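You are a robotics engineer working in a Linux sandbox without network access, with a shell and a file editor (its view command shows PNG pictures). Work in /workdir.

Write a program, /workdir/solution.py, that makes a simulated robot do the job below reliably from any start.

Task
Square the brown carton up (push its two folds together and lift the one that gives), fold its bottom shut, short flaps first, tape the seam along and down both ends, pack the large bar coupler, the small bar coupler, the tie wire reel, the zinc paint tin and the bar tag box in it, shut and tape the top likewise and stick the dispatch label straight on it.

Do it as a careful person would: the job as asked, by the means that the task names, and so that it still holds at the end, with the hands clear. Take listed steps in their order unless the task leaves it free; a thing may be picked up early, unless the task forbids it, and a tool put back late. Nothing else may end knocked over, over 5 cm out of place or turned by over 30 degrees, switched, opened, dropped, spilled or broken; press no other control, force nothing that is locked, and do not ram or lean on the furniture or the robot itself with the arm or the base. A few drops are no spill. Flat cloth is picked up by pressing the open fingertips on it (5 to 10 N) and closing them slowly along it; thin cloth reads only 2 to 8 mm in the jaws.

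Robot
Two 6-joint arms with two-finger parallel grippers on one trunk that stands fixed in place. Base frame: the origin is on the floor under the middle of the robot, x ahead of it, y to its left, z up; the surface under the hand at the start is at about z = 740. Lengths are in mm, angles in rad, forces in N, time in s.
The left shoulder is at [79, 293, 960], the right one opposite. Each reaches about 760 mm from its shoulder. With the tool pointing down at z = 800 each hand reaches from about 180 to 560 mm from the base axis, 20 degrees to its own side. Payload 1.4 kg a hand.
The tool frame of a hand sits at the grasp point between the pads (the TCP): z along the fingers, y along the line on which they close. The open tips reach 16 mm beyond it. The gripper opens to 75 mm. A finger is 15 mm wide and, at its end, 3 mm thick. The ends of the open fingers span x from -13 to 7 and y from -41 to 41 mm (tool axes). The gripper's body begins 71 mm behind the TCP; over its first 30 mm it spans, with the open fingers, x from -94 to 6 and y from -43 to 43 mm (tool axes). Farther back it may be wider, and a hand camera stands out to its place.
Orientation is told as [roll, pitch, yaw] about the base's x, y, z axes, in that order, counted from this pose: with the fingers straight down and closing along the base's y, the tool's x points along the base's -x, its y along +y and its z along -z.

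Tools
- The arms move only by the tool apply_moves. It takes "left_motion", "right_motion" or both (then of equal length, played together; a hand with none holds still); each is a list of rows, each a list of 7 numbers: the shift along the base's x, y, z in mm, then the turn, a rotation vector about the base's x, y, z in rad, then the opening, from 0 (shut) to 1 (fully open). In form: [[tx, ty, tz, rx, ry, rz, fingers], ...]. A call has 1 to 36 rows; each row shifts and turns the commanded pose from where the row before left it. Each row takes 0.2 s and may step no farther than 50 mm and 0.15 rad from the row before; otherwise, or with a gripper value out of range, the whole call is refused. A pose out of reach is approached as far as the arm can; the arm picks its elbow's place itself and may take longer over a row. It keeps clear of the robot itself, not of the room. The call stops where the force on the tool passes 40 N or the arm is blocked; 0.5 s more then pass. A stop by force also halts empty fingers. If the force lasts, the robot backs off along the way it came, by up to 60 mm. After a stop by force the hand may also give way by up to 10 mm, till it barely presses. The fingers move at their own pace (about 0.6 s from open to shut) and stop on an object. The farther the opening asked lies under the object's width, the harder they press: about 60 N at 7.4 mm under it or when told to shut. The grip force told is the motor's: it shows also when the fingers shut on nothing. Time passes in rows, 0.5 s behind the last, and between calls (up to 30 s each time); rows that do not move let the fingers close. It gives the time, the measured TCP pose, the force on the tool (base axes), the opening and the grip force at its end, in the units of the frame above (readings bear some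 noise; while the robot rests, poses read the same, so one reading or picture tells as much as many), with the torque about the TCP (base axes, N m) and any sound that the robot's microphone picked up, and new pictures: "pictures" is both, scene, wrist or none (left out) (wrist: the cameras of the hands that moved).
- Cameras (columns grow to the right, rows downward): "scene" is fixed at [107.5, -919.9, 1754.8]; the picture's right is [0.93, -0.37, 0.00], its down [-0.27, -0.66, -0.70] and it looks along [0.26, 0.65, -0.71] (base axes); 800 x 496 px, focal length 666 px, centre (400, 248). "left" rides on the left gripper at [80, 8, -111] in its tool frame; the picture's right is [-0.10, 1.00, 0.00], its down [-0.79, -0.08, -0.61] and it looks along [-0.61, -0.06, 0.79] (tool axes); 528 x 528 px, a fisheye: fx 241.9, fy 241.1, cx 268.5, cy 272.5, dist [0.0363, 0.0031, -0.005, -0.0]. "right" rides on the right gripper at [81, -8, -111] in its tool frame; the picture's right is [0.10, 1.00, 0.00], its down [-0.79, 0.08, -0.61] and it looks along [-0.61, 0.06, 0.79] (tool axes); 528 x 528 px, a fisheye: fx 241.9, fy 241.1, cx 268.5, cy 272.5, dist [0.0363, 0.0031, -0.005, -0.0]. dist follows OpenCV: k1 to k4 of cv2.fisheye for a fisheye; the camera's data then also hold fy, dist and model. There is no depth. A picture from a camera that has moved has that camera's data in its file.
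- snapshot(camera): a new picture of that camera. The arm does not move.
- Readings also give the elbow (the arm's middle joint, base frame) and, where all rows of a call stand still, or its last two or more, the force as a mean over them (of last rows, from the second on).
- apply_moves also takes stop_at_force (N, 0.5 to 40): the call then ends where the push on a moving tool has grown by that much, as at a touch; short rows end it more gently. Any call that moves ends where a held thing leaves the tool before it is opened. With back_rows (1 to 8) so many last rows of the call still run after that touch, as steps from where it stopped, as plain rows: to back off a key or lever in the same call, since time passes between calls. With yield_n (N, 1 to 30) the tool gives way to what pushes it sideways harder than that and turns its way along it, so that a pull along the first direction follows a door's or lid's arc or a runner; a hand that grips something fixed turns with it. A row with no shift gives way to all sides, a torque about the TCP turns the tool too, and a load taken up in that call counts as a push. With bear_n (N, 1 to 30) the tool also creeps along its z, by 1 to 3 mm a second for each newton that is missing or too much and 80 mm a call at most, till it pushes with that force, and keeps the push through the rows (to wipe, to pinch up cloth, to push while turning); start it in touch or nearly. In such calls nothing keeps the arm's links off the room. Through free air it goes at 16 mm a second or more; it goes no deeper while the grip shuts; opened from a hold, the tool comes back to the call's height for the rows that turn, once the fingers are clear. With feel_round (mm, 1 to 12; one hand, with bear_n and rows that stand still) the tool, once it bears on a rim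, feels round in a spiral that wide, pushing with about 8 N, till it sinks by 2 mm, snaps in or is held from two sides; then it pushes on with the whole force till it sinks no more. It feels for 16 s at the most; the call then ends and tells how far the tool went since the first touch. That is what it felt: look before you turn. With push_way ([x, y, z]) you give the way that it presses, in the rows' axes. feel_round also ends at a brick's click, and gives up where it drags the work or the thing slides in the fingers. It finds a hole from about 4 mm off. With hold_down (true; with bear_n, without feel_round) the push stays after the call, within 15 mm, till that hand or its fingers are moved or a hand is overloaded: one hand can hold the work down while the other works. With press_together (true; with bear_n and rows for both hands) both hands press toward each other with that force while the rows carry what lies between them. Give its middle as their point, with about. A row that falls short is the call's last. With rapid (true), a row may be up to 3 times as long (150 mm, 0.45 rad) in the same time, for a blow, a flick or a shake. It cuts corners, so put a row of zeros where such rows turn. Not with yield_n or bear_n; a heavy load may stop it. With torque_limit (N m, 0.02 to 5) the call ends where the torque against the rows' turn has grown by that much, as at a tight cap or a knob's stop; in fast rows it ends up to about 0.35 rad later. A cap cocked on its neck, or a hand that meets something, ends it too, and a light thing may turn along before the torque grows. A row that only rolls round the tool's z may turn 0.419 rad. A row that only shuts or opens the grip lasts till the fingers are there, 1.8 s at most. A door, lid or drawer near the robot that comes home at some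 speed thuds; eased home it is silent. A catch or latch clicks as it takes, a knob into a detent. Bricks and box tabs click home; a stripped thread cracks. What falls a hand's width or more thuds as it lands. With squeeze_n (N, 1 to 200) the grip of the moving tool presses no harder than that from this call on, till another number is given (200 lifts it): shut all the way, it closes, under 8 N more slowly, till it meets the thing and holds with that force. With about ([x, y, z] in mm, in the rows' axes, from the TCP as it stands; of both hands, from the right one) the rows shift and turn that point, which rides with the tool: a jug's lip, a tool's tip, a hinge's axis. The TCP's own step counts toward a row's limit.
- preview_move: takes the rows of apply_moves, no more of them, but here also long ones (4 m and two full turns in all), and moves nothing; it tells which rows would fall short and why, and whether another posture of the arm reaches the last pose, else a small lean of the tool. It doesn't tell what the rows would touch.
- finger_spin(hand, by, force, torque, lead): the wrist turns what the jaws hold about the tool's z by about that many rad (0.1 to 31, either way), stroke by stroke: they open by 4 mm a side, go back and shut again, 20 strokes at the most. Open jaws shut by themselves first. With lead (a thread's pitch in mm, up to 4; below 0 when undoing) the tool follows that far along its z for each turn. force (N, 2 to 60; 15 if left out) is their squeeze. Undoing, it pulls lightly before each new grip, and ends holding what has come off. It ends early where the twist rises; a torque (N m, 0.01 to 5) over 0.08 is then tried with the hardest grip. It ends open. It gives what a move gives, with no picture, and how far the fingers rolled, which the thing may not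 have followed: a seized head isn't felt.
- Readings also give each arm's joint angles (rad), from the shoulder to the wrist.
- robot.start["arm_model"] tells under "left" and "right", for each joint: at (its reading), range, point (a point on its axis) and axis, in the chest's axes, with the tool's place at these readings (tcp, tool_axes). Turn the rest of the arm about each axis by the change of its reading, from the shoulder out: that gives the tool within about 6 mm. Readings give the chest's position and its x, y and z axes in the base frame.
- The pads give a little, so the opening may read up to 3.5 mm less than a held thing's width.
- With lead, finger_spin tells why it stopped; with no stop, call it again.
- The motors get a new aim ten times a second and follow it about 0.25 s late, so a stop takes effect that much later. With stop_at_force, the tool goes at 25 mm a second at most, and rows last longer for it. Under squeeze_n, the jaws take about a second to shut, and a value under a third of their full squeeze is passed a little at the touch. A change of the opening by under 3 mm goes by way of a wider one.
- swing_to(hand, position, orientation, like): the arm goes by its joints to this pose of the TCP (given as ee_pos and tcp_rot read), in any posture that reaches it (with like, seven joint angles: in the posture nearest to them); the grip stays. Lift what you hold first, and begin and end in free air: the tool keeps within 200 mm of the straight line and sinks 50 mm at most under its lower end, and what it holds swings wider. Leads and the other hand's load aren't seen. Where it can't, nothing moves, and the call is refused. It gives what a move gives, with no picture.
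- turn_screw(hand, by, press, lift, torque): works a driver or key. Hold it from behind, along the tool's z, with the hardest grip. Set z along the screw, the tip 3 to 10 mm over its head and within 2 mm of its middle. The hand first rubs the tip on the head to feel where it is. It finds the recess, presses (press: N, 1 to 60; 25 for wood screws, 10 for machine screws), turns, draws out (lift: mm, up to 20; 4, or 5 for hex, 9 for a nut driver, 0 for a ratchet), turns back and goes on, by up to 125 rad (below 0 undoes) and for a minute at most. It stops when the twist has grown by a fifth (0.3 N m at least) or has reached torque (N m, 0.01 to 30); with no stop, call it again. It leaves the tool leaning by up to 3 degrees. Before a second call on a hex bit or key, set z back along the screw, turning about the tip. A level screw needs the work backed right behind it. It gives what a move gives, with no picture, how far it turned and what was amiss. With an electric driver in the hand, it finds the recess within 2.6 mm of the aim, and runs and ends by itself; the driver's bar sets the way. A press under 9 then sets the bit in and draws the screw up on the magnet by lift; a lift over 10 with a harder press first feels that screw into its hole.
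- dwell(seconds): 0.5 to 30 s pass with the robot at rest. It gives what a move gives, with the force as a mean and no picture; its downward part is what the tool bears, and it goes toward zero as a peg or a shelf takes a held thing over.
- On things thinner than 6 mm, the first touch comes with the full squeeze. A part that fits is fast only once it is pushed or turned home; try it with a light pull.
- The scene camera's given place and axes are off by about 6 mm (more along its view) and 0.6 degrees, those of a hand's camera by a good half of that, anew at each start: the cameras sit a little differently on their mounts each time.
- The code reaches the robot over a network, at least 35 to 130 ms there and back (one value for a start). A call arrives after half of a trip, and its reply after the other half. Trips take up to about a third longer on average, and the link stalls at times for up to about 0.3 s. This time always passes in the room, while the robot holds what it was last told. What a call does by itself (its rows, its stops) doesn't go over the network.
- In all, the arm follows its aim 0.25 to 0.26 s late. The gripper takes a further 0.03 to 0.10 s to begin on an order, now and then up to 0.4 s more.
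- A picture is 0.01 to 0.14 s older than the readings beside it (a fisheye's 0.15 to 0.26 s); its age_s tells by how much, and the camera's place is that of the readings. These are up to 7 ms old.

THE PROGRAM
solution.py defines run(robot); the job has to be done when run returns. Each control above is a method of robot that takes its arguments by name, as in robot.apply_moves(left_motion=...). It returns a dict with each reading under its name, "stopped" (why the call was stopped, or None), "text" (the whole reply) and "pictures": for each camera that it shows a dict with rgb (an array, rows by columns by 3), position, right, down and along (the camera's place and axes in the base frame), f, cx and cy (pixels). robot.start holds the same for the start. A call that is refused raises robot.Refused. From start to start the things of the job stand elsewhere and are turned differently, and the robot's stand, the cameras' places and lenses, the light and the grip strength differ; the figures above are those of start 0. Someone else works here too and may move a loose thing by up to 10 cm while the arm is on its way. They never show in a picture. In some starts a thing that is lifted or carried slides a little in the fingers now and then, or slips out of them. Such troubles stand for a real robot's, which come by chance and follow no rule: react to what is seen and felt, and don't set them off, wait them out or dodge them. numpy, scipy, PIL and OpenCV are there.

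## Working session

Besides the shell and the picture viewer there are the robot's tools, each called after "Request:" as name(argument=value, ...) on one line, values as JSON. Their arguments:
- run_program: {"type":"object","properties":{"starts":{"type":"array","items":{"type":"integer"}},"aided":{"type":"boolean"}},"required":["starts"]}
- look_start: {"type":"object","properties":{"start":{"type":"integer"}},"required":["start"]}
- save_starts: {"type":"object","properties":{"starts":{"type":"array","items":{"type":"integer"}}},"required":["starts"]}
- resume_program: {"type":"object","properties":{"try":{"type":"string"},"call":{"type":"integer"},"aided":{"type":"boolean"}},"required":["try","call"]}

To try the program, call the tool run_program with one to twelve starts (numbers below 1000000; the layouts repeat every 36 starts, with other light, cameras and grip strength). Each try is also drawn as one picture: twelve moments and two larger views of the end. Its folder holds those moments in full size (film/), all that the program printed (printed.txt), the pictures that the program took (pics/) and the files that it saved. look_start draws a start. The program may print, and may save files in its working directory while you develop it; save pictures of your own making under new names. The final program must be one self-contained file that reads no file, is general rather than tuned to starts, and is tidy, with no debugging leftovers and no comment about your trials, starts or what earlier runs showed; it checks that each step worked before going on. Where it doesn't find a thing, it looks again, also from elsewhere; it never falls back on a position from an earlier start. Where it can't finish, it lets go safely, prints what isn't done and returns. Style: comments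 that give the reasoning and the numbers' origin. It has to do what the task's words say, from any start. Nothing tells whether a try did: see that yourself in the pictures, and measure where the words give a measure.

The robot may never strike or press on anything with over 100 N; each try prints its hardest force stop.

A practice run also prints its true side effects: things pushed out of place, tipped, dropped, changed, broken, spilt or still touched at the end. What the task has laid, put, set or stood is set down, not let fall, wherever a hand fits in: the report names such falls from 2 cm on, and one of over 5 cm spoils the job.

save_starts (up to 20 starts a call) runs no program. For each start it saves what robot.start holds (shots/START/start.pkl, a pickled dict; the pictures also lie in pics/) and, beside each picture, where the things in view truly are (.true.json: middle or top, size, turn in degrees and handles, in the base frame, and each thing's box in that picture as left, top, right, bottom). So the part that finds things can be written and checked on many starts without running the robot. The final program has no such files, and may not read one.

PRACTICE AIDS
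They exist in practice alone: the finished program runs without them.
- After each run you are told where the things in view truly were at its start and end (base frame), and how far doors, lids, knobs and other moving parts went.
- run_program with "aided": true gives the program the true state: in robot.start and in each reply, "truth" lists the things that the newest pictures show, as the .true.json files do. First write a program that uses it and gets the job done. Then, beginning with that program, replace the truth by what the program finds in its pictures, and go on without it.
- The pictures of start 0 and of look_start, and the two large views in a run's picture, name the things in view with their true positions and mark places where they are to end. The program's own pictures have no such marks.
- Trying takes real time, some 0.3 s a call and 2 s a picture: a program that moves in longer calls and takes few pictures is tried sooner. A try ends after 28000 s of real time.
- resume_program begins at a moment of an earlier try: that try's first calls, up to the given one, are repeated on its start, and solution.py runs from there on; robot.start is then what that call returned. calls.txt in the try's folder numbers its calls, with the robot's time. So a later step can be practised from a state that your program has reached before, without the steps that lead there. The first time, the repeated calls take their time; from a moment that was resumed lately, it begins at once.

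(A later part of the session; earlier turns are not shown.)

```bash
cd /workdir && cat src/66_tape.py
```

```text
# ---------------------------------------------------------------------------------------------
# Taping
# ---------------------------------------------------------------------------------------------

# The gun is held across its handle, 50 mm ahead of its middle, with the tool's x to the nose.
GUN_IN_HAND = Frame(vec(-50, 0, -7), rx(180))
# The roller's way, counted from the middle of the seam: the corners begin and end, the tape ends.
CORNER_RADIUS = ROLLER_RADIUS + 6
CORNER_IN = LENGTH / 2 + CARD - 6
CORNER_OUT = CORNER_IN + CORNER_RADIUS * math.pi / 2
TAPE_END = CORNER_OUT + 39  # nearly half way down, where the tape from the other mouth ends
HOLD_DOWN = 16.0  # pressed on the bench with this, the carton does not slide away from the roller


def on_seam(carton, held, way, slope, push=0.0, off=0.0):
    """The gun's roller so far along its way from right to left. At a `slope` of 90 degrees the
    gun's nose points down, at 0 to the right."""
    level = np.clip(way, -CORNER_IN, CORNER_IN)
    bend = np.clip((way - level) / CORNER_RADIUS, -math.pi / 2, math.pi / 2)
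    surface = carton.frame.child((0, level, LONG_RIM + CARD / 2 - 6), about(0, -bend))
    return Aim(surface(0, way - level - bend * CORNER_RADIUS, CORNER_RADIUS + off),
               carton.frame.axes @ pointing(0, 0, slope - 90) @ rx(180) @ held.axes.T,
               force=-push * surface.axes[:, 2], at=held.world(ROLLER))


def taping_way(carton, held):
    """Up the right end and on to the top, along the seam, down the left end, and away until the
    tape parts, 100 mm from where it sticks. It sticks from some 4 N on. The roller is lifted round
    the corners, where the long flaps' ends would catch it."""
    def high(*rows):
        return [on_seam(carton, held, *row) for row in rows]

    def low(*rows):
        """With the hand between the robot's beam below and the left arm above. At over 22
        degrees the blade would scrape the left wall."""
        rises = [880 - on_seam(carton, held, way, 0).point[2] for way, *_ in rows]
        return [on_seam(carton, held, way, np.clip(rise / 3, -12, 22), *rest)
                for rise, (way, *rest) in zip(rises, rows)]
    top, side = CORNER_IN - 8, CORNER_OUT + 4
    corner = [(top, 0), *[(way, 0, 5) for way in np.linspace(top + 5, side - 3, 6)], (side, 0, 4)]
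    return (high((-TAPE_END, 106, 0, 40), (-TAPE_END, 106, 0, 6)),
            high((-TAPE_END, 106), (-TAPE_END, 106, 5), (-side + 3, 106, 5),
                 *[(-way, np.interp(way, (top, side), (95, 106)), 0, 5) for way, *_ in corner[::-1]]),
            high((-top, 95), (-top, 95, 5), (-70, 87, 5)),
            high((0, 50, 5), (50, 15, 5)) + low((top - 10, 5)),
            low((top + 2, 5), *corner),
            low((side,), (side, 5), (TAPE_END, 5), (TAPE_END,), (TAPE_END - 10, 0, 35)),
            high((CORNER_OUT + 15, 30, 0, 70), (CORNER_OUT - 6, 45, 0, 92)))


def on_both_flaps(carton, along, dip, angle, above=0.0):
    """The left hand's open fingertips on both long flaps, 68 mm from their creases."""
    across = FLAP / 2 * (sin(max(carton.upper[2], angle - 8)) - sin(max(carton.upper[3], angle - 8)))
    return Aim(carton.frame(across, along, LONG_RIM + 7 + 68 * cos(angle) + above),
               pointing(carton.yaw - 90, dip), min(WIDTH + CARD - 136 * sin(angle), FULL_GAP),
               -np.interp(angle, (45, 85, 90), (0, 8, HOLD_DOWN)) * UP)


def shutting_way(carton, along, dip):
    return [on_both_flaps(carton, along, dip, 45, 40),
            *[on_both_flaps(carton, along, dip, angle) for angle in range(45, 91, 5)]]


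def steadying_way(carton, across, along, heading, dip, roll):
    """The left fingertips press the carton on the bench, so that it does not give way."""
    aim = Aim(carton.frame(across, along, LONG_RIM + 5), pointing(heading, dip, roll))
    return [aim.shifted(30 * UP), aim, aim.but(force=-HOLD_DOWN * UP)]


def plan_steadying(rig, beside):
    """The arms cross here, and have but a few millimetres to spare."""
    carton = rig.carton

    def merits(choices):
        ways = [steadying_way(carton, *choice) for choice in choices]
        room = rig.rate(rig.left, [[*way, resisting(way[-1], beside[-1])] for way in ways],
                        touch=("carton",), beside=beside)
        across, along = np.abs(choices[:, 0]), choices[:, 1]
        return room - np.maximum.reduce([(across - along) / 12, across - 45, along - 45])

    choices = list(itertools.product((-30, 0, 30), (-20, 10, 40), range(-70, -19, 10),
                                     range(25, 66, 10), range(-60, 121, 30)))
    merit, choice = rig.hunt(merits, choices, vec(10, 10, 5, 4, 12), np.geomspace(1.5, 0.3, 6), 100, 10)
    print("  steady", I([merit]), I(choice))  # DEV
    return steadying_way(carton, *choice)


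def resisting(hold, roller):
    """The left hand takes up half of the roller's sideways push."""
    return hold.but(force=-HOLD_DOWN * UP - roller.force * (0.5, 0.5, 0))


def swung(gun, angle):
    """The gun after its handle has been pushed round. It turns about the far rim of its hub."""
    middle = gun.frame.world(LIES[gun.lie] @ vec(140, 26, 0))
    place = middle + rz(angle) @ (gun.frame.origin - middle)
    return replace(gun, x=place[0], y=place[1], yaw=gun.yaw + angle)


def gun_grip(gun):
    """When the gun lies on its back, its side plate covers the handle from 45 mm on."""
    return GUN_IN_HAND.child((23 * (gun.lie != FLAT), 0, 0))


def at_gun(gun, held, gap=48.0):
    return Aim(gun.frame(*GUN_CENTRE), gun.frame.axes @ held.axes.T, gap, at=held.world(GUN_CENTRE))


def gun_way(gun, skew):
    """The wrist cannot roll far enough to face the handle squarely. So the open fingers come
    down astride it at a `skew`, and swing it round by that much."""
    grip, spot = at_gun(swung(gun, skew), gun_grip(gun)), gun_grip(gun).local(ZERO)
    astride = grip.shifted(gun.frame(*spot) - swung(gun, skew).frame(*spot)).but(gap=FULL_GAP)
    return [astride.shifted(70 * UP), astride.shifted(35 * UP), astride, grip, grip.shifted(45 * UP)]


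SKEWS = [(skew,) for skew in range(-40, 61, 2)]
AT_GUN = {"ignore": (GUN,), "touch": ("bench",)}


def locate_gun(rig, views):
    """The gun belongs where it was first seen from close by, or where someone else has put it."""
    known, gun = rig.things[GUN], locate(rig, GUN, views)
    if rig.gun_home is None or (at_home(rig, known) and apart(known, gun) > 35 and not rig.attempt):
        rig.gun_home = gun


def at_home(rig, gun):
    """Three quarters of what the task allows."""
    return (gun.lie == FLAT and apart(gun, rig.gun_home) < 38
            and abs(wrap(gun.yaw - rig.gun_home.yaw)) < 22)


def handy(rig, gun):
    """Whether the right hand can take the gun there in the grip for taping."""
    return rig.rate(rig.right, [gun_way(gun, *skew) for skew in SKEWS], beside=False, **AT_GUN).max() > 7


def handy_places(rig, gun):
    """Places to the right of the carton where the gun can be taken without a skew."""
    places = [replace(gun, x=x, y=y, yaw=yaw) for x in range(180, 520, 30)
              for y in range(-720, -300, 30) for yaw in (-120, -90, 45, 60, 75, 90)]
    points = np.array([np.vstack([prism.hull()[::5] for prism in place.prisms()]) for place in places])
    room = np.min([shape.distance(points).min(1) for shape in rig.obstacles((GUN,))], 0)
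    places = [place for place in itertools.compress(places, room > 25)
              if rig.bench.distance(place.frame.world(vec((-40, 0, 0), (200, 0, 0)))).max() < -15]
    if len(places) < 2:
        raise Setback("there is no place to lay the gun")
    room = rig.rate(rig.right, [gun_way(place, 0) for place in places], beside=False, **AT_GUN)
    merits = room - [apart(gun, place) / 40 + abs(wrap(gun.yaw - place.yaw)) / 30 for place in places]
    return [places[i] for i in np.argsort(-merits)[:40]]


def slanted(gun, spin, pitch):
    """A grip on the handle that does for carrying only. Spun round, the fingers have their broad
    side toward the roll, and must keep further from it."""
    axes = rz(spin) @ ry(pitch) @ rx(180)
    behind = gun_grip(gun).origin[0] + spin / 12 + abs(pitch) / 5
    return Frame(behind * axes[0] - vec(0, 0, 5), axes.T)


def move_gun(rig, places):
    """Take the gun by its handle at whatever slant the hand can, and lay it at one of the places."""
    right = rig.right

    def way(held, *places):
        return [at_gun(place, held).shifted(z * UP) for place in places for z in (60, 35, 0)]

    def whole_way(_, grip, place):
        return way(slanted(gun, *grip), rig.things[GUN], place)

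    def room(gun):
        return rig.rate(right, [way(slanted(gun, *grip), gun) for grip in grips], beside=False,
                        **AT_GUN).max() - 3

    if not right.load:
        gun, body = rig.things[GUN], HAND_BODY * vec(1, right.side, 1, 1)
        grips = [grip for grip in itertools.product((0, 180), range(-50, 51, 10))
                 if all((prism.distance(body[:, :3]) > body[:, 3] + 8).all()
                        for prism in gun.prisms(slanted(gun, *grip)))]
        free_up(rig, GUN, room)
        choices = list(itertools.product(grips, places))
        if len(places) == 1 and rig.rate(right, [whole_way(right, *choice) for choice in choices],
                                         **AT_GUN).max() < 3:  # no grip serves both ends
            move_gun(rig, handy_places(rig, places[0]))
        grip, _ = line_up(rig, partial(locate_gun, rig), whole_way, choices, [right],
                          lambda grip, place: (abs(grip[1]) + places.index(place)) / 8, **AT_GUN)[right]
        print("  move gun", grip, len(grips))  # DEV
        aims = way(slanted(gun, *grip), rig.things[GUN])
        take(rig, right, GUN, SIZES[GUN][1], slanted(gun, *grip), aims[1:], aims[1])
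    place, = rig.best(right, partial(way, right.load.frame), zip(places),
                      lambda place: places.index(place) / 8, least=-10, **AT_GUN)
    aims = way(right.load.frame, place)
    rig.travel({right: aims[1].but(gap=0)}, pace=0.5)
    put(rig, right, place, aims[1:], aims[:1])


def topple_gun(rig):
    """If the gun has landed upright, the hand could not lay it down. So it is pushed over by the
    top of its roll, toward its side plate; it goes after some 40 mm."""
    for _ in range(2):
        gun = rig.things[GUN]
        if gun.lie in (ON_ROLL, ON_ROLLER):
            shove(rig, GUN, {tuple(-60 * gun.prisms()[1].frame.axes[:2, 2]): 0})


def fetch_gun(rig):
    """Get the gun into the grip for taping, however it lies or is held."""
    right = rig.right

    def way(_, skew):
        return gun_way(rig.things[GUN], skew)

    if right.load and norm(turn_between(right.load.frame.axes, GUN_IN_HAND.axes)) > 0.17:
        move_gun(rig, handy_places(rig, right.load.thing))
    if not right.load:
        topple_gun(rig)
        if not handy(rig, rig.things[GUN]):
            move_gun(rig, handy_places(rig, rig.things[GUN]))
        skew, = line_up(rig, partial(locate_gun, rig), way, SKEWS, [right], lambda skew: 2 * abs(skew),
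                        least=4, **AT_GUN)[right]
        print("  gun", skew)  # DEV
        aims = way(right, skew)
        take(rig, right, GUN, SIZES[GUN][1], gun_grip(rig.things[GUN]), aims[1:-1], aims[-1])
    if right.load.thing.lie == ON_BACK:
        turn_gun_over(rig)


def turn_gun_over(rig):
    """The gun has been picked up from its back. The left hand takes the end of the handle, and
    rolls it over while the right hand lets go. At this place the gun hangs as steeply as both
    wrists allow, so that its weight does not twist it out of the fingers."""
    left, right = rig.arms
    gun, place = replace(right.load.thing, lie=FLAT), vec(305, 120, 972)
    grip = Aim(place, pointing(40, 0, -32), at=GUN_IN_HAND(50, 0, 0))
    ends = [Aim(place, pointing(-50, 58, roll), at=vec(-3, 0, 94)) for roll in (-90, 0, 90)]
    first = grip.but(at=right.load.frame(50, 0, 0))
    park(rig, left)
    rig.travel({right: first}, pace=0.6)
    rig.travel({left: ends[0].back(50).but(gap=50)})
    rig.settle(left, right)
    rig.move({left: [ends[0].but(gap=50)]}, 45)
    peek("right", "left")  # DEV
    hand_on(rig, right, gun, Frame(vec(-3, 0, 44), ry(-90)))
    rig.move({left: ends[:1], right: [first.back(60).but(gap=50)]}, 45)
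    rig.move({left: ends[1:], right: [grip.back(60).but(gap=50)]})
    rig.settle(left, right)
    peek("right", "left")  # DEV
    rig.move({right: [grip.but(gap=50)]}, 45)
    hand_on(rig, left, gun, GUN_IN_HAND)
    rig.move({right: [grip], left: [ends[-1].back(50).but(gap=50)]}, 45)


def hand_on(rig, giver, gun, held):
    taker = rig.other(giver)
    rig.grasp(taker, gun, SIZES[GUN][1], held)
    giver.load = None
    rig.move({giver: [giver.aim], taker: [taker.aim]})  # the weight passes over
    rig.grip(giver, 50)


def check_gun(rig):
    """See by its roll of tape how the gun lies in the hand: it may slide or tilt on the pads."""
    right, load = rig.right, rig.right.load

    def slid(x):
        return Frame(vec(x[0], 0, x[1]), ry(x[2])).child(load.frame.origin, load.frame.axes)
    result = fit([view.place(rig, loads_hide=False) for view in look(rig, "right")],
                 lambda x: load.thing.prisms(right.tool.child(slid(x).origin, slid(x).axes))[1:2],
                 (12, 4, 3), 22, spacing=6)
    print("  in hand", result.x, result.support)  # DEV
    if result.support < 0.5:
        return_gun(rig)
        raise Setback("the gun has turned in the fingers")
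    right.load = replace(load, frame=slid(result.x))


def lay_gun(rig, place):
    """Lay the gun down from the grip for taping, and with the open fingers swing it into place."""
    right = rig.right
    skew, = rig.best(right, partial(gun_way, place), SKEWS, lambda skew: 2 * abs(skew), **AT_GUN)
    above, _, astride, grip, lifted = gun_way(place, skew)
    laid = at_gun(swung(place, skew), right.load.frame)
    # The handle has play between the fingers, and the arm gives as it pushes.
    play = (np.clip(skew, -10, 10) + skew / 2) * place.frame.axes[:, 1]
    rig.travel({right: lifted.but(gap=0)}, pace=0.6)
    put(rig, right, place, [lifted, laid], [grip, astride.shifted(play).but(gap=grip.gap), astride, above])


def return_gun(rig):
    right, home = rig.right, rig.gun_home
    gun = rig.things.get(GUN)
    if right.load or (not at_home(rig, gun) and (gun.lie != FLAT or handy(rig, home))):
        fetch_gun(rig)
        lay_gun(rig, home if handy(rig, home) else handy_places(rig, home)[0])
    if not at_home(rig, rig.things[GUN]):
        move_gun(rig, [home])
    gun = locate(rig, GUN, look(rig, "right", "scene"))
    print("  gun back", I([apart(gun, home), gun.yaw - home.yaw]))  # DEV
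    if not at_home(rig, gun):
        raise Setback("the gun is not back in its place")


def roll(rig, aims):
    """Lead the roller through the aims while the left hand holds the carton."""
    left, right = rig.arms
    rig.move({right: aims, left: [resisting(left.aim, aim) for aim in aims]}, 30)
    if not aims[-1].force.any():
        rig.settle(right)
    if norm(right.lag) > 15:
        raise Setback("the roller has left its way")
    print("  roller", I(rig.carton.frame.local(right.tool(*right.aim.at))))  # DEV


def check_tape(rig):
    """Look for tape, which is twice as warm in colour as card, on the seam and both ends."""
    frame, views = rig.carton.frame, look(rig, "scene")
    for where, normal, spots in (
            ("right end", -frame.axes[:, 1], [(0, -LENGTH / 2 - CARD, z) for z in (22, 32, 42)]),
            ("left end", frame.axes[:, 1], [(0, LENGTH / 2 + CARD, z) for z in (22, 32, 42)]),
            ("seam", UP, [(x, y, LONG_RIM + 2) for x in (-8, 8) for y in range(-112, 113, 14)])):
        spots = frame.world(np.array(spots))
        for _ in range(4):
            good = [view for view in views if view.sees(spots).all()
                    and (unit(view.frame.origin - spots) @ normal).min() > 0.3]
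            if any((view.colours(view.project(spots)[None])[..., 0] > 0.76).all() for view in good):
                break
            views = look_afresh(rig, spots.mean(0), normal)
        else:
            raise Setback(f"there is no tape on the {where}")


def run_gun(rig):
    """Hold the long flaps shut and run the gun over the seam and both ends."""
    left, right = rig.arms
    crease_long_flaps(rig)
    if not right.load:
        put_right(rig, folding=False)
    fetch_gun(rig)
    rig.travel({right: taping_way(rig.carton, right.load.frame)[0][0]}, pace=0.6)
    chosen = line_up(rig, partial(locate_carton, rig),
                     lambda _, *choice: shutting_way(rig.carton, *choice), FLATTENING_CHOICES, [left],
                     flattening_cost, ignore=("carton",))[left]
    print("  shut", chosen)  # DEV
    check_gun(rig)
    rig.move({left: shutting_way(rig.carton, *chosen)[:1]})
    rig.settle(left, within=2.5)
    rig.maybe = rig.carton, replace(rig.carton, upper=SHUT)
    rig.move({left: shutting_way(rig.carton, *chosen)}, 50)
    carton = rig.note(rig.maybe[1])
    *first, middle, corner, end, away = taping_way(carton, right.load.frame)
    steady = plan_steadying(rig, [*corner[::2], end[-1], *end[1:3]])
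    for part in first:
        roll(rig, part)
    rig.move({left: [left.aim.eased(), left.aim.eased().shifted(60 * UP)]})
    rig.travel({left: PARKED["left"]})
    rig.move({right: middle}, 45)
    rig.travel({left: steady[0]}, berth=12)
    rig.move({left: steady}, 50)
    for part in (corner, end):
        roll(rig, part)
    rig.move({left: steady[::-1]})
    rig.travel({left: PARKED["left"]}, berth=12)
    rig.move({right: away}, 60)


def tape(rig):
    if not rig.tape_laid:
        run_gun(rig)
        rig.tape_laid = True
    return_gun(rig)
    rig.tape_laid = False
    check_tape(rig)
```

```bash
cd /workdir && diff -r tmp/src_091 src; cat dev/off.py; cat dev/tapelen.py
```

```text
diff -r tmp/src_091/50_vision.py src/50_vision.py
28c28,29
<         return likeness(colours, "steel") * np.clip(5 * colours[..., 2], 0, 1)
---
>         return np.maximum(likeness(colours, "steel") * np.clip(5 * colours[..., 2], 0, 1),
>                           likeness(colours, "grey") * np.clip(6 * colours[..., 2] - 1, 0, 1))
80c81
<     def place(self, rig):
---
>     def place(self, rig, loads_hide=True):
86c87,88
<             balls += [group[0] for group in arm.balls(arm.true_joints(read, effort), gap)]
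---
>             hand, links = arm.balls(arm.true_joints(read, effort), gap)
>             balls += [hand[0, :None if loads_hide else len(FINGERS) + len(HAND_BODY)], links[0]]
90a93
>         return self
diff -r tmp/src_091/57_survey.py src/57_survey.py
82c82,84
<     if name in GOODS and name in rig.things and name not in rig.fallen:  # steel shows little colour
---
>     if name == GUN:  # along its length, its colours tell its place only roughly
>         guesses = [guess.changed(by * guess.frame.axes[:, 0]) for guess in guesses for by in (0, -12, 12)]
>     if name in rig.things and name not in rig.fallen:  # steel shows little colour
diff -r tmp/src_091/66_tape.py src/66_tape.py
268c268
<     result = fit(look(rig, "right"),
---
>     result = fit([view.place(rig, loads_hide=False) for view in look(rig, "right")],
diff -r tmp/src_091/70_label.py src/70_label.py
122,123c122,128
<     seen = fit_label(look_afresh(rig, hanging(40, 0, -10), hanging.axes[:, 2], right), hanging, 17)
<     if seen is None:
---
>     for droop in (17, 17, 10, 25, 17):
>         views = look_afresh(rig, hanging(40, 0, -10), hanging.axes[:, 2], right)
>         seen = fit_label([view.place(rig, loads_hide=False) for view in views], hanging, droop)
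>         if seen:
>             break
>     else:
>         locate(rig, FEEDER, views)  # there is one label: open the fingers only if it is still there
"""offline helpers: exec(open('/workdir/dev/off.py').read())"""
import os; os.environ['OPENBLAS_NUM_THREADS']='1'
import glob,json
from PIL import Image
for _f in sorted(glob.glob('/workdir/src/*.py'))+['/workdir/dev/tail.py']: exec(compile(open(_f).read(),_f,'exec'))
LIMIT=1e9
class Fake:
    class Refused(Exception): pass
    def __init__(s,start): s.start=dict(start); s.o={k:v for k,v in start.items() if k not in('pictures','arm_model')}; s.o['time_s']=0
    def apply_moves(s,**k):
        o=dict(s.o);n=0
        for h in('left','right'):
            p=np.array(o[h+'_ee_pos']);R=Rotation.from_euler('xyz',o[h+'_tcp_rot']).as_matrix()
            for r in k.get(h+'_motion',[]):
                assert norm(r[:3])<50 and norm(r[3:6])<0.15,r
                p=p+r[:3];R=rotation(r[3:6])@R;o[h+'_finger_gap']=r[6]*75;n=len(k[h+'_motion'])
            o[h+'_ee_pos']=p;o[h+'_tcp_rot']=Rotation.from_matrix(R).as_euler('xyz')
        o['time_s']=round(o['time_s']+n*.2+.6,1);s.o=o;return o
    def snapshot(s,camera): return {'pictures':{camera:s.start['pictures'][camera]}}
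    def dwell(s,seconds): return s.o
    def swing_to(s,**k): return s.o
def shot(n):
    global RIG
    RIG=Rig(Tap(Fake(pickle.load(open(f'/workdir/shots/{n}/start.pkl','rb')))));return RIG
class Run:
    def __init__(s,name):
        s.dir=f'/workdir/runs/{name}';s.log=pickle.load(open(s.dir+'/log.pkl','rb'));s.meta=s.log['views'];s.files={}
        for c in('left','right','scene'):
            fs=sorted(glob.glob(f'{s.dir}/pics/*_{c}.png'),key=lambda f:int(os.path.basename(f).split('_')[0]));ms=[i for i,m in enumerate(s.meta) if m['camera']==c]
            s.files.update(zip(ms,fs[len(fs)-len(ms):]))
    def rig(s,i): return _loads(s.meta[i]['rig'],shot(0).robot)
    def view(s,i,rig=None):
        f=s.files[i];p=json.load(open(f.replace('.png','.json')));p['rgb']=np.array(Image.open(f).convert('RGB'))
        assert int(p['rgb'][::7,::7].sum())==s.meta[i]['sum'],f
        r=_loads(s.meta[i]['rig']);v=View.__new__(View);_vi(v,r,s.meta[i]['camera'],p)
        if rig: v.place(rig)
        v.index=i;return v
def draw(view,prisms,others=(),im=None,col=(255,0,255),spacing=6):
    im=view.rgb.copy() if im is None else im
    for u in view.outline(prisms,others,spacing)[2]: im[int(round(u[1])),int(round(u[0]))]=col
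    return im
def mont(ims,cols,w,names=None,out='/workdir/tmp/a.png'):
    ims=[cv2.resize(i,(w,int(i.shape[0]*w/i.shape[1])),interpolation=cv2.INTER_AREA) for i in ims];h=max(i.shape[0] for i in ims)
    M=np.full((h*((len(ims)-1)//cols+1),w*cols,3),255,np.uint8)
    for k,i in enumerate(ims):
        if names: cv2.putText(i,str(names[k]),(2,12),0,.45,(255,255,0))
        M[k//cols*h:k//cols*h+i.shape[0],k%cols*w:k%cols*w+w]=i
    Image.fromarray(M).save(out)
def true_thing(T,name):
    t=T.get(name)
    if not t: return None
    off={LARGE:90,SMALL:90,TAGS:0,REEL:0,TIN:0,FEEDER:-90,LABEL:-90,GUN:0}[name]
    return Thing(name,t['centre'][0],t['centre'][1],t['yaw']+off,t['foot_top_z'][0])
def crop(v,p,mm,im=None,out=120):
    u=v.project(p);h=mm*v.lens['f']/norm(p-v.frame.origin);k=out/2/h
    return cv2.warpAffine(v.rgb if im is None else im,np.array([[k,0,out/2-k*u[0]],[0,k,out/2-k*u[1]]]),(out,out),flags=cv2.INTER_CUBIC),(lambda px:(px-u)*k+out/2)
def cropdraw(v,prisms,mm,out=120,others=(),spacing=8,centre=None):
    im,f=crop(v,prisms[0].frame.origin if centre is None else centre,mm,out=out)
    for u in f(v.outline(prisms,others,spacing)[2]): cv2.circle(im,(int(round(u[0])),int(round(u[1]))),1 if out>150 else 0,(255,0,255),-1)
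    return im
def load(name,step=1):
    r=Run(name);rig=_loads(r.log['cps'][step][2],shot(0).robot)
    if name.startswith('051'):
        rig.casts={}
        for m in r.meta: g=_loads(m['rig']);g.casts={};m['rig']=_dumps(g)
    return r,rig
import inspect
_s=open('/workdir/src/50_vision.py').read();_s=_s[_s.index('def fit('):_s.index('def hand_cameras')]
exec(_s.replace('def fit(','def fit_size(').replace("np.array([f.axes for f in frames])","np.array([p.frame.axes*p.extent/o.extent for p,o in zip(model(trial),prisms)])"))
def layout(n):
    rig=shot(n);rig.things,rig.bench,rig.fixtures=_loads(pickle.load(open('/workdir/tmp/lay2.pkl','rb'))[n]);return rig
def checkpoint(name,step):
    global RIG
    rig=load(name,step)[1];f=rig.robot._r
    for a in rig.arms:
        p=Posture(a.side,a.sent[None]);f.o[a.name+'_ee_pos']=p.tcp[0];f.o[a.name+'_tcp_rot']=Rotation.from_matrix(p.axes[0]@DOWNWARD).as_euler('xyz')
    RIG=rig;return rig
Rig.dropped=set()
exec(open('/workdir/dev/off.py').read())
for d in sorted(glob.glob(f'/workdir/runs/{sys.argv[1]}*')):
    n=os.path.basename(d)
    if not os.path.exists(d+'/log.pkl'): continue
    r=Run(n);o=[]
    for step in (4,12):
        if step+1 not in r.log['cps']: continue
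        end=r.log['cps'][step+1][1]
        for cam,sg in(('right',-1),('left',1)):
            ids=[i for i,m in enumerate(r.meta) if m['camera'] in(cam,'scene') and end-12<=m['call']<=end][::-1];res='-'
            for i in sorted(ids,key=lambda i:r.meta[i]['camera']=='scene'):
                v=r.view(i);f=r.rig(i).carton.frame;z=np.arange(48,-50,-2.)
                P=f.world(np.array([[(x,sg*123.5,k) for k in z] for x in(0,-50,50)]))
                if unit(v.frame.origin-P[0,10])@f.axes[:,1]*sg<0.3 or not v.sees(P[0]).all(): continue
                w=v.colours(v.project(P))[...,0];t=gaussian_filter1d(w[0]-w[1:].mean(0),1)>0.17;t[:3]=True
                res='%d'%(52-z[np.argmin(t)] if not t.all() else 104);break
            o.append(res)
    print(n,*o,end=' | ',flush=True)
```

```bash
cd /workdir && cat src/70_label.py src/90_run.py; cat dev/b.py; cat dev/tail.py
```

```text
# ---------------------------------------------------------------------------------------------
# Labelling
# ---------------------------------------------------------------------------------------------

LABEL_LENGTH = SIZES[LABEL][0]
PINCH = 17.0  # so much of the label's free end the fingers take
LABEL_ASIDE = 42.0  # from the seam to the label's middle: on one flap, as the board shows it


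def strips(frame, bends=(0, 0)):
    """The label as three flat strips. Its frame is where it is pinched, with x along it away from
    the hand and z out of its printed face."""
    parts, hinge = [], frame.child((-PINCH, 0, 0))
    for bend in (0, *bends):
        middle = hinge.child(ZERO, ry(bend)).child((LABEL_LENGTH / 6, 0, 0))
        parts.append(block(LABEL, middle, SIZES[LABEL] / vec(3, 1, 1)))
        hinge = middle.child((LABEL_LENGTH / 6, 0, 0))
    return parts


def fit_label(views, frame, droop=0.0):
    """The label's frame as the views show it, shifted and turned within its own plane; None if
    they do not show it. `droop` is the likely bend between its strips."""
    def moved(x):
        return frame.child((x[0], x[1], 0), rz(x[2]))
    result = fit(views, lambda x: strips(moved(x), x[3:] + (droop, droop / 4)),
                 (5, 5, 5, droop / 2 + 0.01, droop / 3 + 0.01), 12, paper_edges, spacing=4.0)
    print("  label", result.x, f"{result.support:.2f}", result.count, I(moved(result.x)(40, 0, 0)), I([math.degrees(math.atan2(*moved(result.x).axes[1::-1, 1]))]), {k: TRUTH.get(LABEL, {}).get(k) for k in ("centre", "yaw", "tilt", "foot_top_z")})  # DEV
    return moved(result.x) if result.support > 0.6 else None


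def at_label(frame, held, gap=0.0):
    return Aim(frame.origin, frame.axes @ held.axes.T, gap, at=held.origin)


def drawing_way(feeder, skew, dip):
    """From where the camera sees the label, to its free end, and away with it."""
    frame = feeder.frame.child((LABEL_LEAD + LABEL_LENGTH / 2 - PINCH, 0, SIZES[FEEDER][2] / 2), rz(180))

    def at(back, up, steep, gap):
        return Aim(frame(-back, 0, up), frame.axes @ pointing(skew, steep, -90), gap)
    return [at(35, 60, 35, 24), at(28, 2, dip, 24), at(0, 0, dip, 24), at(25, 10, dip, 0),
            at(45, 85, 25, 0)]


DRAWING_CHOICES = list(itertools.product((-15, -10, -5, 0, 10), (8, 14, 20, 26)))


def label_place(carton, side):
    """The frame of the label when it lies as it should, with its pinched end to the left."""
    return carton.frame.child((side * LABEL_ASIDE, LABEL_LENGTH / 2 - PINCH, LONG_RIM + CARD / 2), rz(-90))


def laying_way(carton, held, side, slope):
    """The hanging end touches down at its place. The hand then swings down around that end, so
    that the label unrolls on the card, and at last draws its sticky lower finger out."""
    place, free = label_place(carton, side), LABEL_LENGTH - PINCH

    def at(angle, back=0, up=0, gap=0):
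        arc = (free - (free - 2) * cos(angle) - back, 0, (free - 2) * sin(angle) + up)
        return at_label(place.child(arc, ry(slope)), held, gap)
    hanging, low = slope + 14, slope / 4.5
    return [at(hanging, up=45), at(hanging, up=14), *map(at, np.linspace(hanging, low, 7)),
            at(low, up=4, gap=12), at(low, 40, 4, 12), at(low, 60, 50, 12)]


LAYING_CHOICES = list(itertools.product((-1, 1), (32, 36, 40, 45)))


def laying_cost(side, slope):
    return side + slope


def dab(frame, along, across, heading, dip, roll):
    """The shut fingertips press a spot of the label on."""
    aim = Aim(frame(along - PINCH, across, 1), pointing(heading, dip, roll))
    return [aim.shifted(14 * UP), aim, aim.but(force=-7 * UP)]


def dab_pose(rig, place):
    return rig.best(rig.right, lambda *pose: dab(place, 95, 0, *pose) + dab(place, 10, 0, *pose),
                    itertools.product(range(30, 91, 15), (50, 60, 70), range(-90, 91, 30)),
                    lambda heading, dip, roll: (abs(roll) / 3 - dip) / 5, least=-8,
                    touch=("carton",), beside=False)


def fetch_label(rig):
    left = rig.left

    def way(_, *choice):
        return drawing_way(rig.things[FEEDER], *choice)

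    skew, dip = line_up(rig, partial(locate, rig, FEEDER), way, DRAWING_CHOICES, [left],
                        lambda skew, dip: abs(skew) / 3 + dip / 4, touch=(FEEDER,))[left]
    print("  pinch", skew, dip, rig.things[FEEDER], TRUTH.get(FEEDER))  # DEV
    aims = way(left, skew, dip)
    rig.move({left: aims[1:2]})
    rig.settle(left)
    rig.move({left: aims[2:3]}, 35)
    rig.grip(left, 0)
    peek("left")  # DEV
    held = Frame(TIP, pointing(skew, 0, -90).T)
    left.load = Load(Thing(LABEL, 0, 0, 0), held,
                     np.vstack([strip.balls() for strip in strips(held, (18, 4))]), 0, ZERO)
    rig.move({left: aims[3:]}, 45)


def lay_label(rig):
    left, right = rig.arms
    if rig.label:
        return
    if not left.load:
        fetch_label(rig)

    def way(_, *choice):
        return laying_way(rig.carton, left.load.frame, *choice)

    side, slope = line_up(rig, partial(locate_carton, rig), way,
                          LAYING_CHOICES, [left], laying_cost, touch=("carton", *GOODS))[left]
    print("  lay", side, slope)  # DEV
    hanging = left.tool.child(left.load.frame.origin, left.load.frame.axes)
    for droop in (17, 17, 10, 25, 17):
        views = look_afresh(rig, hanging(40, 0, -10), hanging.axes[:, 2], right)
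        seen = fit_label([view.place(rig, loads_hide=False) for view in views], hanging, droop)
        if seen:
            break
    else:
        locate(rig, FEEDER, views)  # there is one label: open the fingers only if it is still there
        left.load = None
        raise Setback("the label is not in the fingers")
    left.load = replace(left.load, frame=Frame(left.tool.local(seen.origin), left.tool.axes.T @ seen.axes))
    aims, place = way(left, side, slope), label_place(rig.carton, side)
    pose = dab_pose(rig, place)
    rig.travel({right: dab(place, 150, 0, *pose)[0].shifted(25 * UP)})
    rig.move({left: aims[:2]})
    rig.settle(left)
    rig.move({left: aims[2:-3]}, 35)
    peek("right", "scene")  # DEV
    print("   ", TRUTH.get(LABEL))  # DEV
    first, second = dab(place, 95, 0, *pose), dab(place, 60, 0, *pose)
    rig.move({right: first + first[::-1] + second}, 60)
    rig.grip(left, aims[-1].gap)
    left.load, rig.label = None, place
    rig.move({left: aims[-3:]}, 35)
    rig.move({right: second[::-1]})
    peek("left", "scene")  # DEV
    print("   ", TRUTH.get(LABEL))  # DEV


def press_label(rig):
    right, place = rig.right, rig.label
    pose = dab_pose(rig, place)
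    dabs = [dab(place, along, across, *pose)
            for across in (0, -27, 27) for along in (30, 10, 57, 84, 104)]
    park(rig, rig.left)
    rig.travel({right: dabs[0][0]})
    rig.move({right: [aim for each in dabs for aim in each + each[::-1]]}, 60)
    rig.move({right: [right.aim.shifted(40 * UP)]})
    seen = fit_label(look_afresh(rig, place(40, 0, 0), UP, right), place)
    if seen is None or norm(turn_between(place.axes, seen.axes)) > math.radians(5):
        raise Setback("the label does not lie straight")
# ---------------------------------------------------------------------------------------------
# The job
# ---------------------------------------------------------------------------------------------

ATTEMPTS = 8
# Each step takes up the work from whatever state an earlier attempt at it has left.
STEPS = (("find the things", survey),
         ("square the carton up", square_up),
         ("stand it with its bottom up", stand_up),
         ("fold the bottom in", fold_in),
         ("tape the bottom", tape),
         ("turn the carton over", turn_over),
         *[(f"pack the {name}", partial(pack, name=name)) for name in GOODS],
         ("fold the top in", fold_in),
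         ("tape the top", tape),
         ("lay the label on", lay_label),
         ("press the label down", press_label))


def back_out(rig, arm):
    """A way out of a tight spot, in steps toward more room; in doubt up and backward."""
    steps = unit(np.array(list(itertools.product((-1, 0, 1), (-1, 0, 1), (0, 1))), float))
    way = [arm.aim]
    for _ in range(12):
        tries = [way[-1].shifted(20 * step).but(axes=ry(tilt) @ way[-1].axes)
                 for tilt in (0, -5) for step in steps]
        room = rig.rate(arm, [[aim] for aim in tries], enough=40)
        bias = steps @ (5 * UP - 4 * way[-1].axes[:, 2])
        best = np.argmax(room + np.r_[bias, bias - 2])
        way.append(tries[best])
        if len(way) > 3 and room[best] > 30:
            break
    return way


def let_go(rig):
    """Take the forces off, and bring the hands into the open, as far as that goes."""
    with suppress(Setback):
        rig.move({arm: [Aim(arm.tool(*TIP), arm.tool.axes, arm.aim.gap)] for arm in rig.arms}, 40)
    for arm in rig.arms:
        with suppress(Setback):
            if not arm.load and arm.aim.gap < arm.gap - 1.5:  # the fingers pinch something
                rig.grip(arm, min(arm.gap + 20, FULL_GAP))
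    for arm in rig.arms * 2:
        with suppress(Setback):
            if rig.rate(arm, [[arm.aim]], enough=40)[0] < 30:
                rig.move({arm: back_out(rig, arm)}, 60)


def recover(rig):
    """After a setback, free the hands and see how things now are."""
    let_go(rig)
    if rig.bench is None:
        return
    park(rig, *[arm for arm in rig.arms if not arm.load])
    locate_carton(rig, look(rig, "left", "right"), *rig.maybe)
    if GUN in rig.fallen:
        find_fallen(rig, GUN)
    if rig.fallen or rig.left.holds(*GOODS) or rig.attempt in (3, 6):
        review_goods(rig)
    for arm in rig.arms[:1 + (rig.carton.lower != SHUT)]:  # the right hand may go on packing
        if arm.holds(*GOODS):
            leave(rig, arm)
    park(rig, *[arm for arm in rig.arms if not arm.load])


def carry_out(rig, task, step):
    """Try a step until it works; it returns whether it did."""
    for rig.attempt in range(ATTEMPTS):
        try:
            if rig.attempt:
                recover(rig)
            rig.maybe = ()
            step(rig)
            return True
        except Setback as setback:
            print(f"{task}: {setback}")
            failed(rig, setback)  # DEV
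    return False


def clear_away(rig):
    """Lay down what the hands still hold, and take them away from the work."""
    for arm in rig.arms:
        if arm.holds(GUN):
            return_gun(rig)
        elif arm.holds(*GOODS):
            leave(rig, arm)
    park(rig, *rig.arms)


def finish(rig, cleanly):
    for _ in range(3):
        try:
            if not cleanly:
                let_go(rig)
            clear_away(rig)
            return
        except Setback as setback:
            print(f"clearing away: {setback}")
            cleanly = False


def run(robot):
    rig, left_over = Rig(robot), list(STEPS)
    while left_over and carry_out(rig, *left_over[0]):
        left_over.pop(0)
    finish(rig, not left_over)
    print("Not done: " + "; ".join(task for task, _ in left_over) if left_over else "All done.")
#!/usr/bin/env python3
"""b.py final | b.py [-x extra.py] [-r rundir step] [-u upto] [-v]"""
import sys,glob,pickle,zlib,base64
a=sys.argv[1:]
s='\n\n'.join(open(f).read() for f in sorted(glob.glob('/workdir/src/*.py')))
if 'final' in a: s=''.join(l for l in s.splitlines(True) if not l.rstrip().endswith('# DEV'))
else:
    s+=open('/workdir/dev/tail.py').read()
    if '-v' in a: s+='VERBOSE=True\n'
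    if '-t' in a: s+=f'LIMIT={a[a.index("-t")+1]}\n'
    if '-a' in a: s+=f'ATTEMPTS={a[a.index("-a")+1]}\n'
    if '-s' in a: s+=f'SPAN={a[a.index("-s")+1]}\n'
    if '-u' in a: s+=f'UPTO={a[a.index("-u")+1]}\n'
    for i in [i for i,x in enumerate(a) if x in('-r','-m')]:  # -r run step | -m run view step
        L=pickle.load(open(f'/workdir/runs/{a[i+1]}/log.pkl','rb'))
        if a[i]=='-r': cp=L['cps'][int(a[i+2])]
        else: m=L['views'][int(a[i+2])];cp=(int(a[i+3]),m['call'],m['rig'],m['truth'])
        s+=f'RESUMES.append(({a[i]=="-m"},{base64.b64encode(zlib.compress(pickle.dumps(cp)))!r}))\n';print('resume',a[i+1],'call',cp[1])
    if '-x' in a: s+=open(a[a.index('-x')+1]).read()
open('/workdir/solution.py','w').write(s);compile(s,'solution.py','exec')


# ---- development harness (never part of the final file) ----
import io, os, pickle, sys, time, traceback, base64, zlib
np.set_printoptions(precision=1, suppress=True, linewidth=220)
def I(v): return ','.join(f'{x:.0f}' for x in v)
class _P(pickle.Pickler):
    def persistent_id(s,o):
        if isinstance(o,Tap): return '@robot'
        if isinstance(o,type) and globals().get(o.__name__) is o and o.__module__==Rig.__module__: return o.__name__
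def _dumps(o):
    f=io.BytesIO();_P(f).dump(o);return f.getvalue()
def _loads(b,robot=None):
    u=pickle.Unpickler(io.BytesIO(b));u.persistent_load=lambda k:robot if k=='@robot' else globals()[k];return u.load()
TRUTH={};T0=time.time();LIMIT=900
class Tap:
    def __init__(s,robot,n=0):
        s._r=robot;s.start=robot.start;s.Refused=robot.Refused;s.n=n;s.log=[];s.last=robot.start;s.pics=0;s.note(robot.start)
    def note(s,o):
        for t in o.get('truth') or []: TRUTH[t['name'].replace('brown carton ','')]=dict(t,call=s.n)
        if 'left_ee_pos' in o: s.last=o
        odd={x:y for x,y in o.items() if x not in('stopped','text','time_s','truth','pictures','chest position','chest axes','arm_model','taken','stops so far') and not x.startswith(('left_','right_')) and 'joints allow' not in x}
        if odd or o.get('stopped'): print('   **',s.n,o.get('stopped') or '',str(odd)[:260])
    def __getattr__(s,k):
        def f(**a):
            if time.time()-T0>LIMIT: raise RuntimeError('watchdog')
            o=getattr(s._r,k)(**a);s.n+=1;s.pics+=len(o.get('pictures') or ());s.note(o);return o
        return f
VERBOSE=False;VIEWS=[];FRIC=[];RESUMES=[];HOOK=None;UPTO=SPAN=99;RIG=None
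_play=Rig.play
def _play2(s,tracks,**k):
    before={a:a.sent for a in tracks}
    _play(s,tracks,**k)
    for a,(q,e,g) in tracks.items(): FRIC.append((a.name,s.robot.n,np.vstack([before[a],a.commands(q,e)+a.trim])[-12:],a.read,e[-1]))
Rig.play=_play2
def tell(rig,*arms,tag=''):
    for a in arms or rig.arms: print(f' {rig.robot.n} {tag} {a.name[0]} at',I(a.tool(*a.aim.at)),'lag',I(a.lag),I(np.degrees(turn_between(a.aim.axes,a.tool.axes))),'F',I(rig.robot.last[a.name+'_wrist_force']),f'gap {a.gap:.1f}')
_move=Rig.move
def _move2(s,ways,*a,**k):
    _move(s,ways,*a,**k)
    if VERBOSE: tell(s,*ways,tag=sys._getframe(1).f_code.co_name)
Rig.move=_move2
_vi=View.__init__
def _vi2(s,rig,camera,picture):
    _vi(s,rig,camera,picture)
    VIEWS.append(dict(camera=camera,call=rig.robot.n,pos=np.array(picture['position']),sum=int(s.rgb[::7,::7].sum()),rig=_dumps(rig),truth=dict(TRUTH)))
View.__init__=_vi2
def hinges():
    return ' '.join(f"{''.join(w[0] for w in n.split())}={t['now']:.0f}{'' if t['call']>=RIG.robot.n-3 else '?'}" for n,t in sorted(TRUTH.items(),key=lambda a:a[0].split()[::-1]) if 'now' in t)
def true_carton():
    c=TRUTH.get('brown carton')
    if not c: return None
    d=rz(c['yaw']+90)[:,0];d*=np.sign(d@(vec(*c['centre'])-RIG.carton.frame.origin));return I([*(vec(*c['centre'])-86.7*d)[:2],wrap(c['yaw']+90,180),c['tilt']])
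def peek(*cams):
    look(RIG,*(cams or['scene']));c=TRUTH.get('brown carton',{});print('      truth',true_carton(),hinges())
def failed(rig,e):
    print('SETBACK',rig.robot.n,e,[f'{x.name}:{x.lineno}' for x in traceback.extract_tb(e.__traceback__)[1:]]);tell(rig);peek('left','right','scene');sys.stdout.flush()
def run(robot):
    global RIG,UPTO
    so=sys.stdout;sys.stdout=f=open('out.txt','w');cps={};t0=time.time()
    try:
        broken=False
        if RESUMES and robot.start.get('time_s',1)>0:
            now=robot.start if 'left_ee_pos' in robot.start else robot.dwell(seconds=.5);fresh=Rig(Tap(type('S',(),dict(start=now,Refused=Exception))))
            broken,(first,n,blob,tr)=min([(b,pickle.loads(zlib.decompress(base64.b64decode(r)))) for b,r in RESUMES],key=lambda c:sum(norm(a.read-b.read) for a,b in zip(_loads(c[1][2]).arms,fresh.arms)))
            UPTO=min(UPTO,first+SPAN);TRUTH.update(tr);tap=Tap(robot,n);rig=_loads(blob,tap)
            for k,v in fresh.__dict__.items(): rig.__dict__.setdefault(k,v)
            tap.n+='left_ee_pos' not in robot.start
        else: first=0;tap=Tap(robot);rig=Rig(tap)
        RIG=rig
        for i in range(first,min(UPTO,len(STEPS))+1):
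            cps[i]=(i,tap.n,_dumps(rig),dict(TRUTH))
            print(f'== {i}',STEPS[i][0] if i<len(STEPS) else 'END','call',tap.n,'t',tap.last.get('time_s'),'pics',tap.pics,'cpu %.0f wall %.0f'%(time.process_time(),time.time()-t0));f.flush()
            if HOOK: HOOK(rig,i)
            if broken and i==first: recover(rig)
            if i<min(UPTO,len(STEPS)) and not carry_out(rig,*STEPS[i]): print('GAVE UP',STEPS[i][0]);finish(rig,False);break
            if i==len(STEPS): finish(rig,True);print('ALL DONE')
    except Setback as e:
        print('SETBACK',e,[f'{x.name}:{x.lineno}' for x in traceback.extract_tb(e.__traceback__)[1:]]);tell(rig);peek('left','right','scene')
    except Exception: traceback.print_exc(file=f)
    finally:
        pickle.dump(dict(cps=cps,views=VIEWS,fric=FRIC,truth=TRUTH),open('log.pkl','wb'));f.close();sys.stdout=so
def _ss(s,d):
    if 'name' in d: d=dict(d);d['thing']=Thing(d.pop('name'),0,0,0)
    s.__dict__.update(d)
Load.__setstate__=_ss
```

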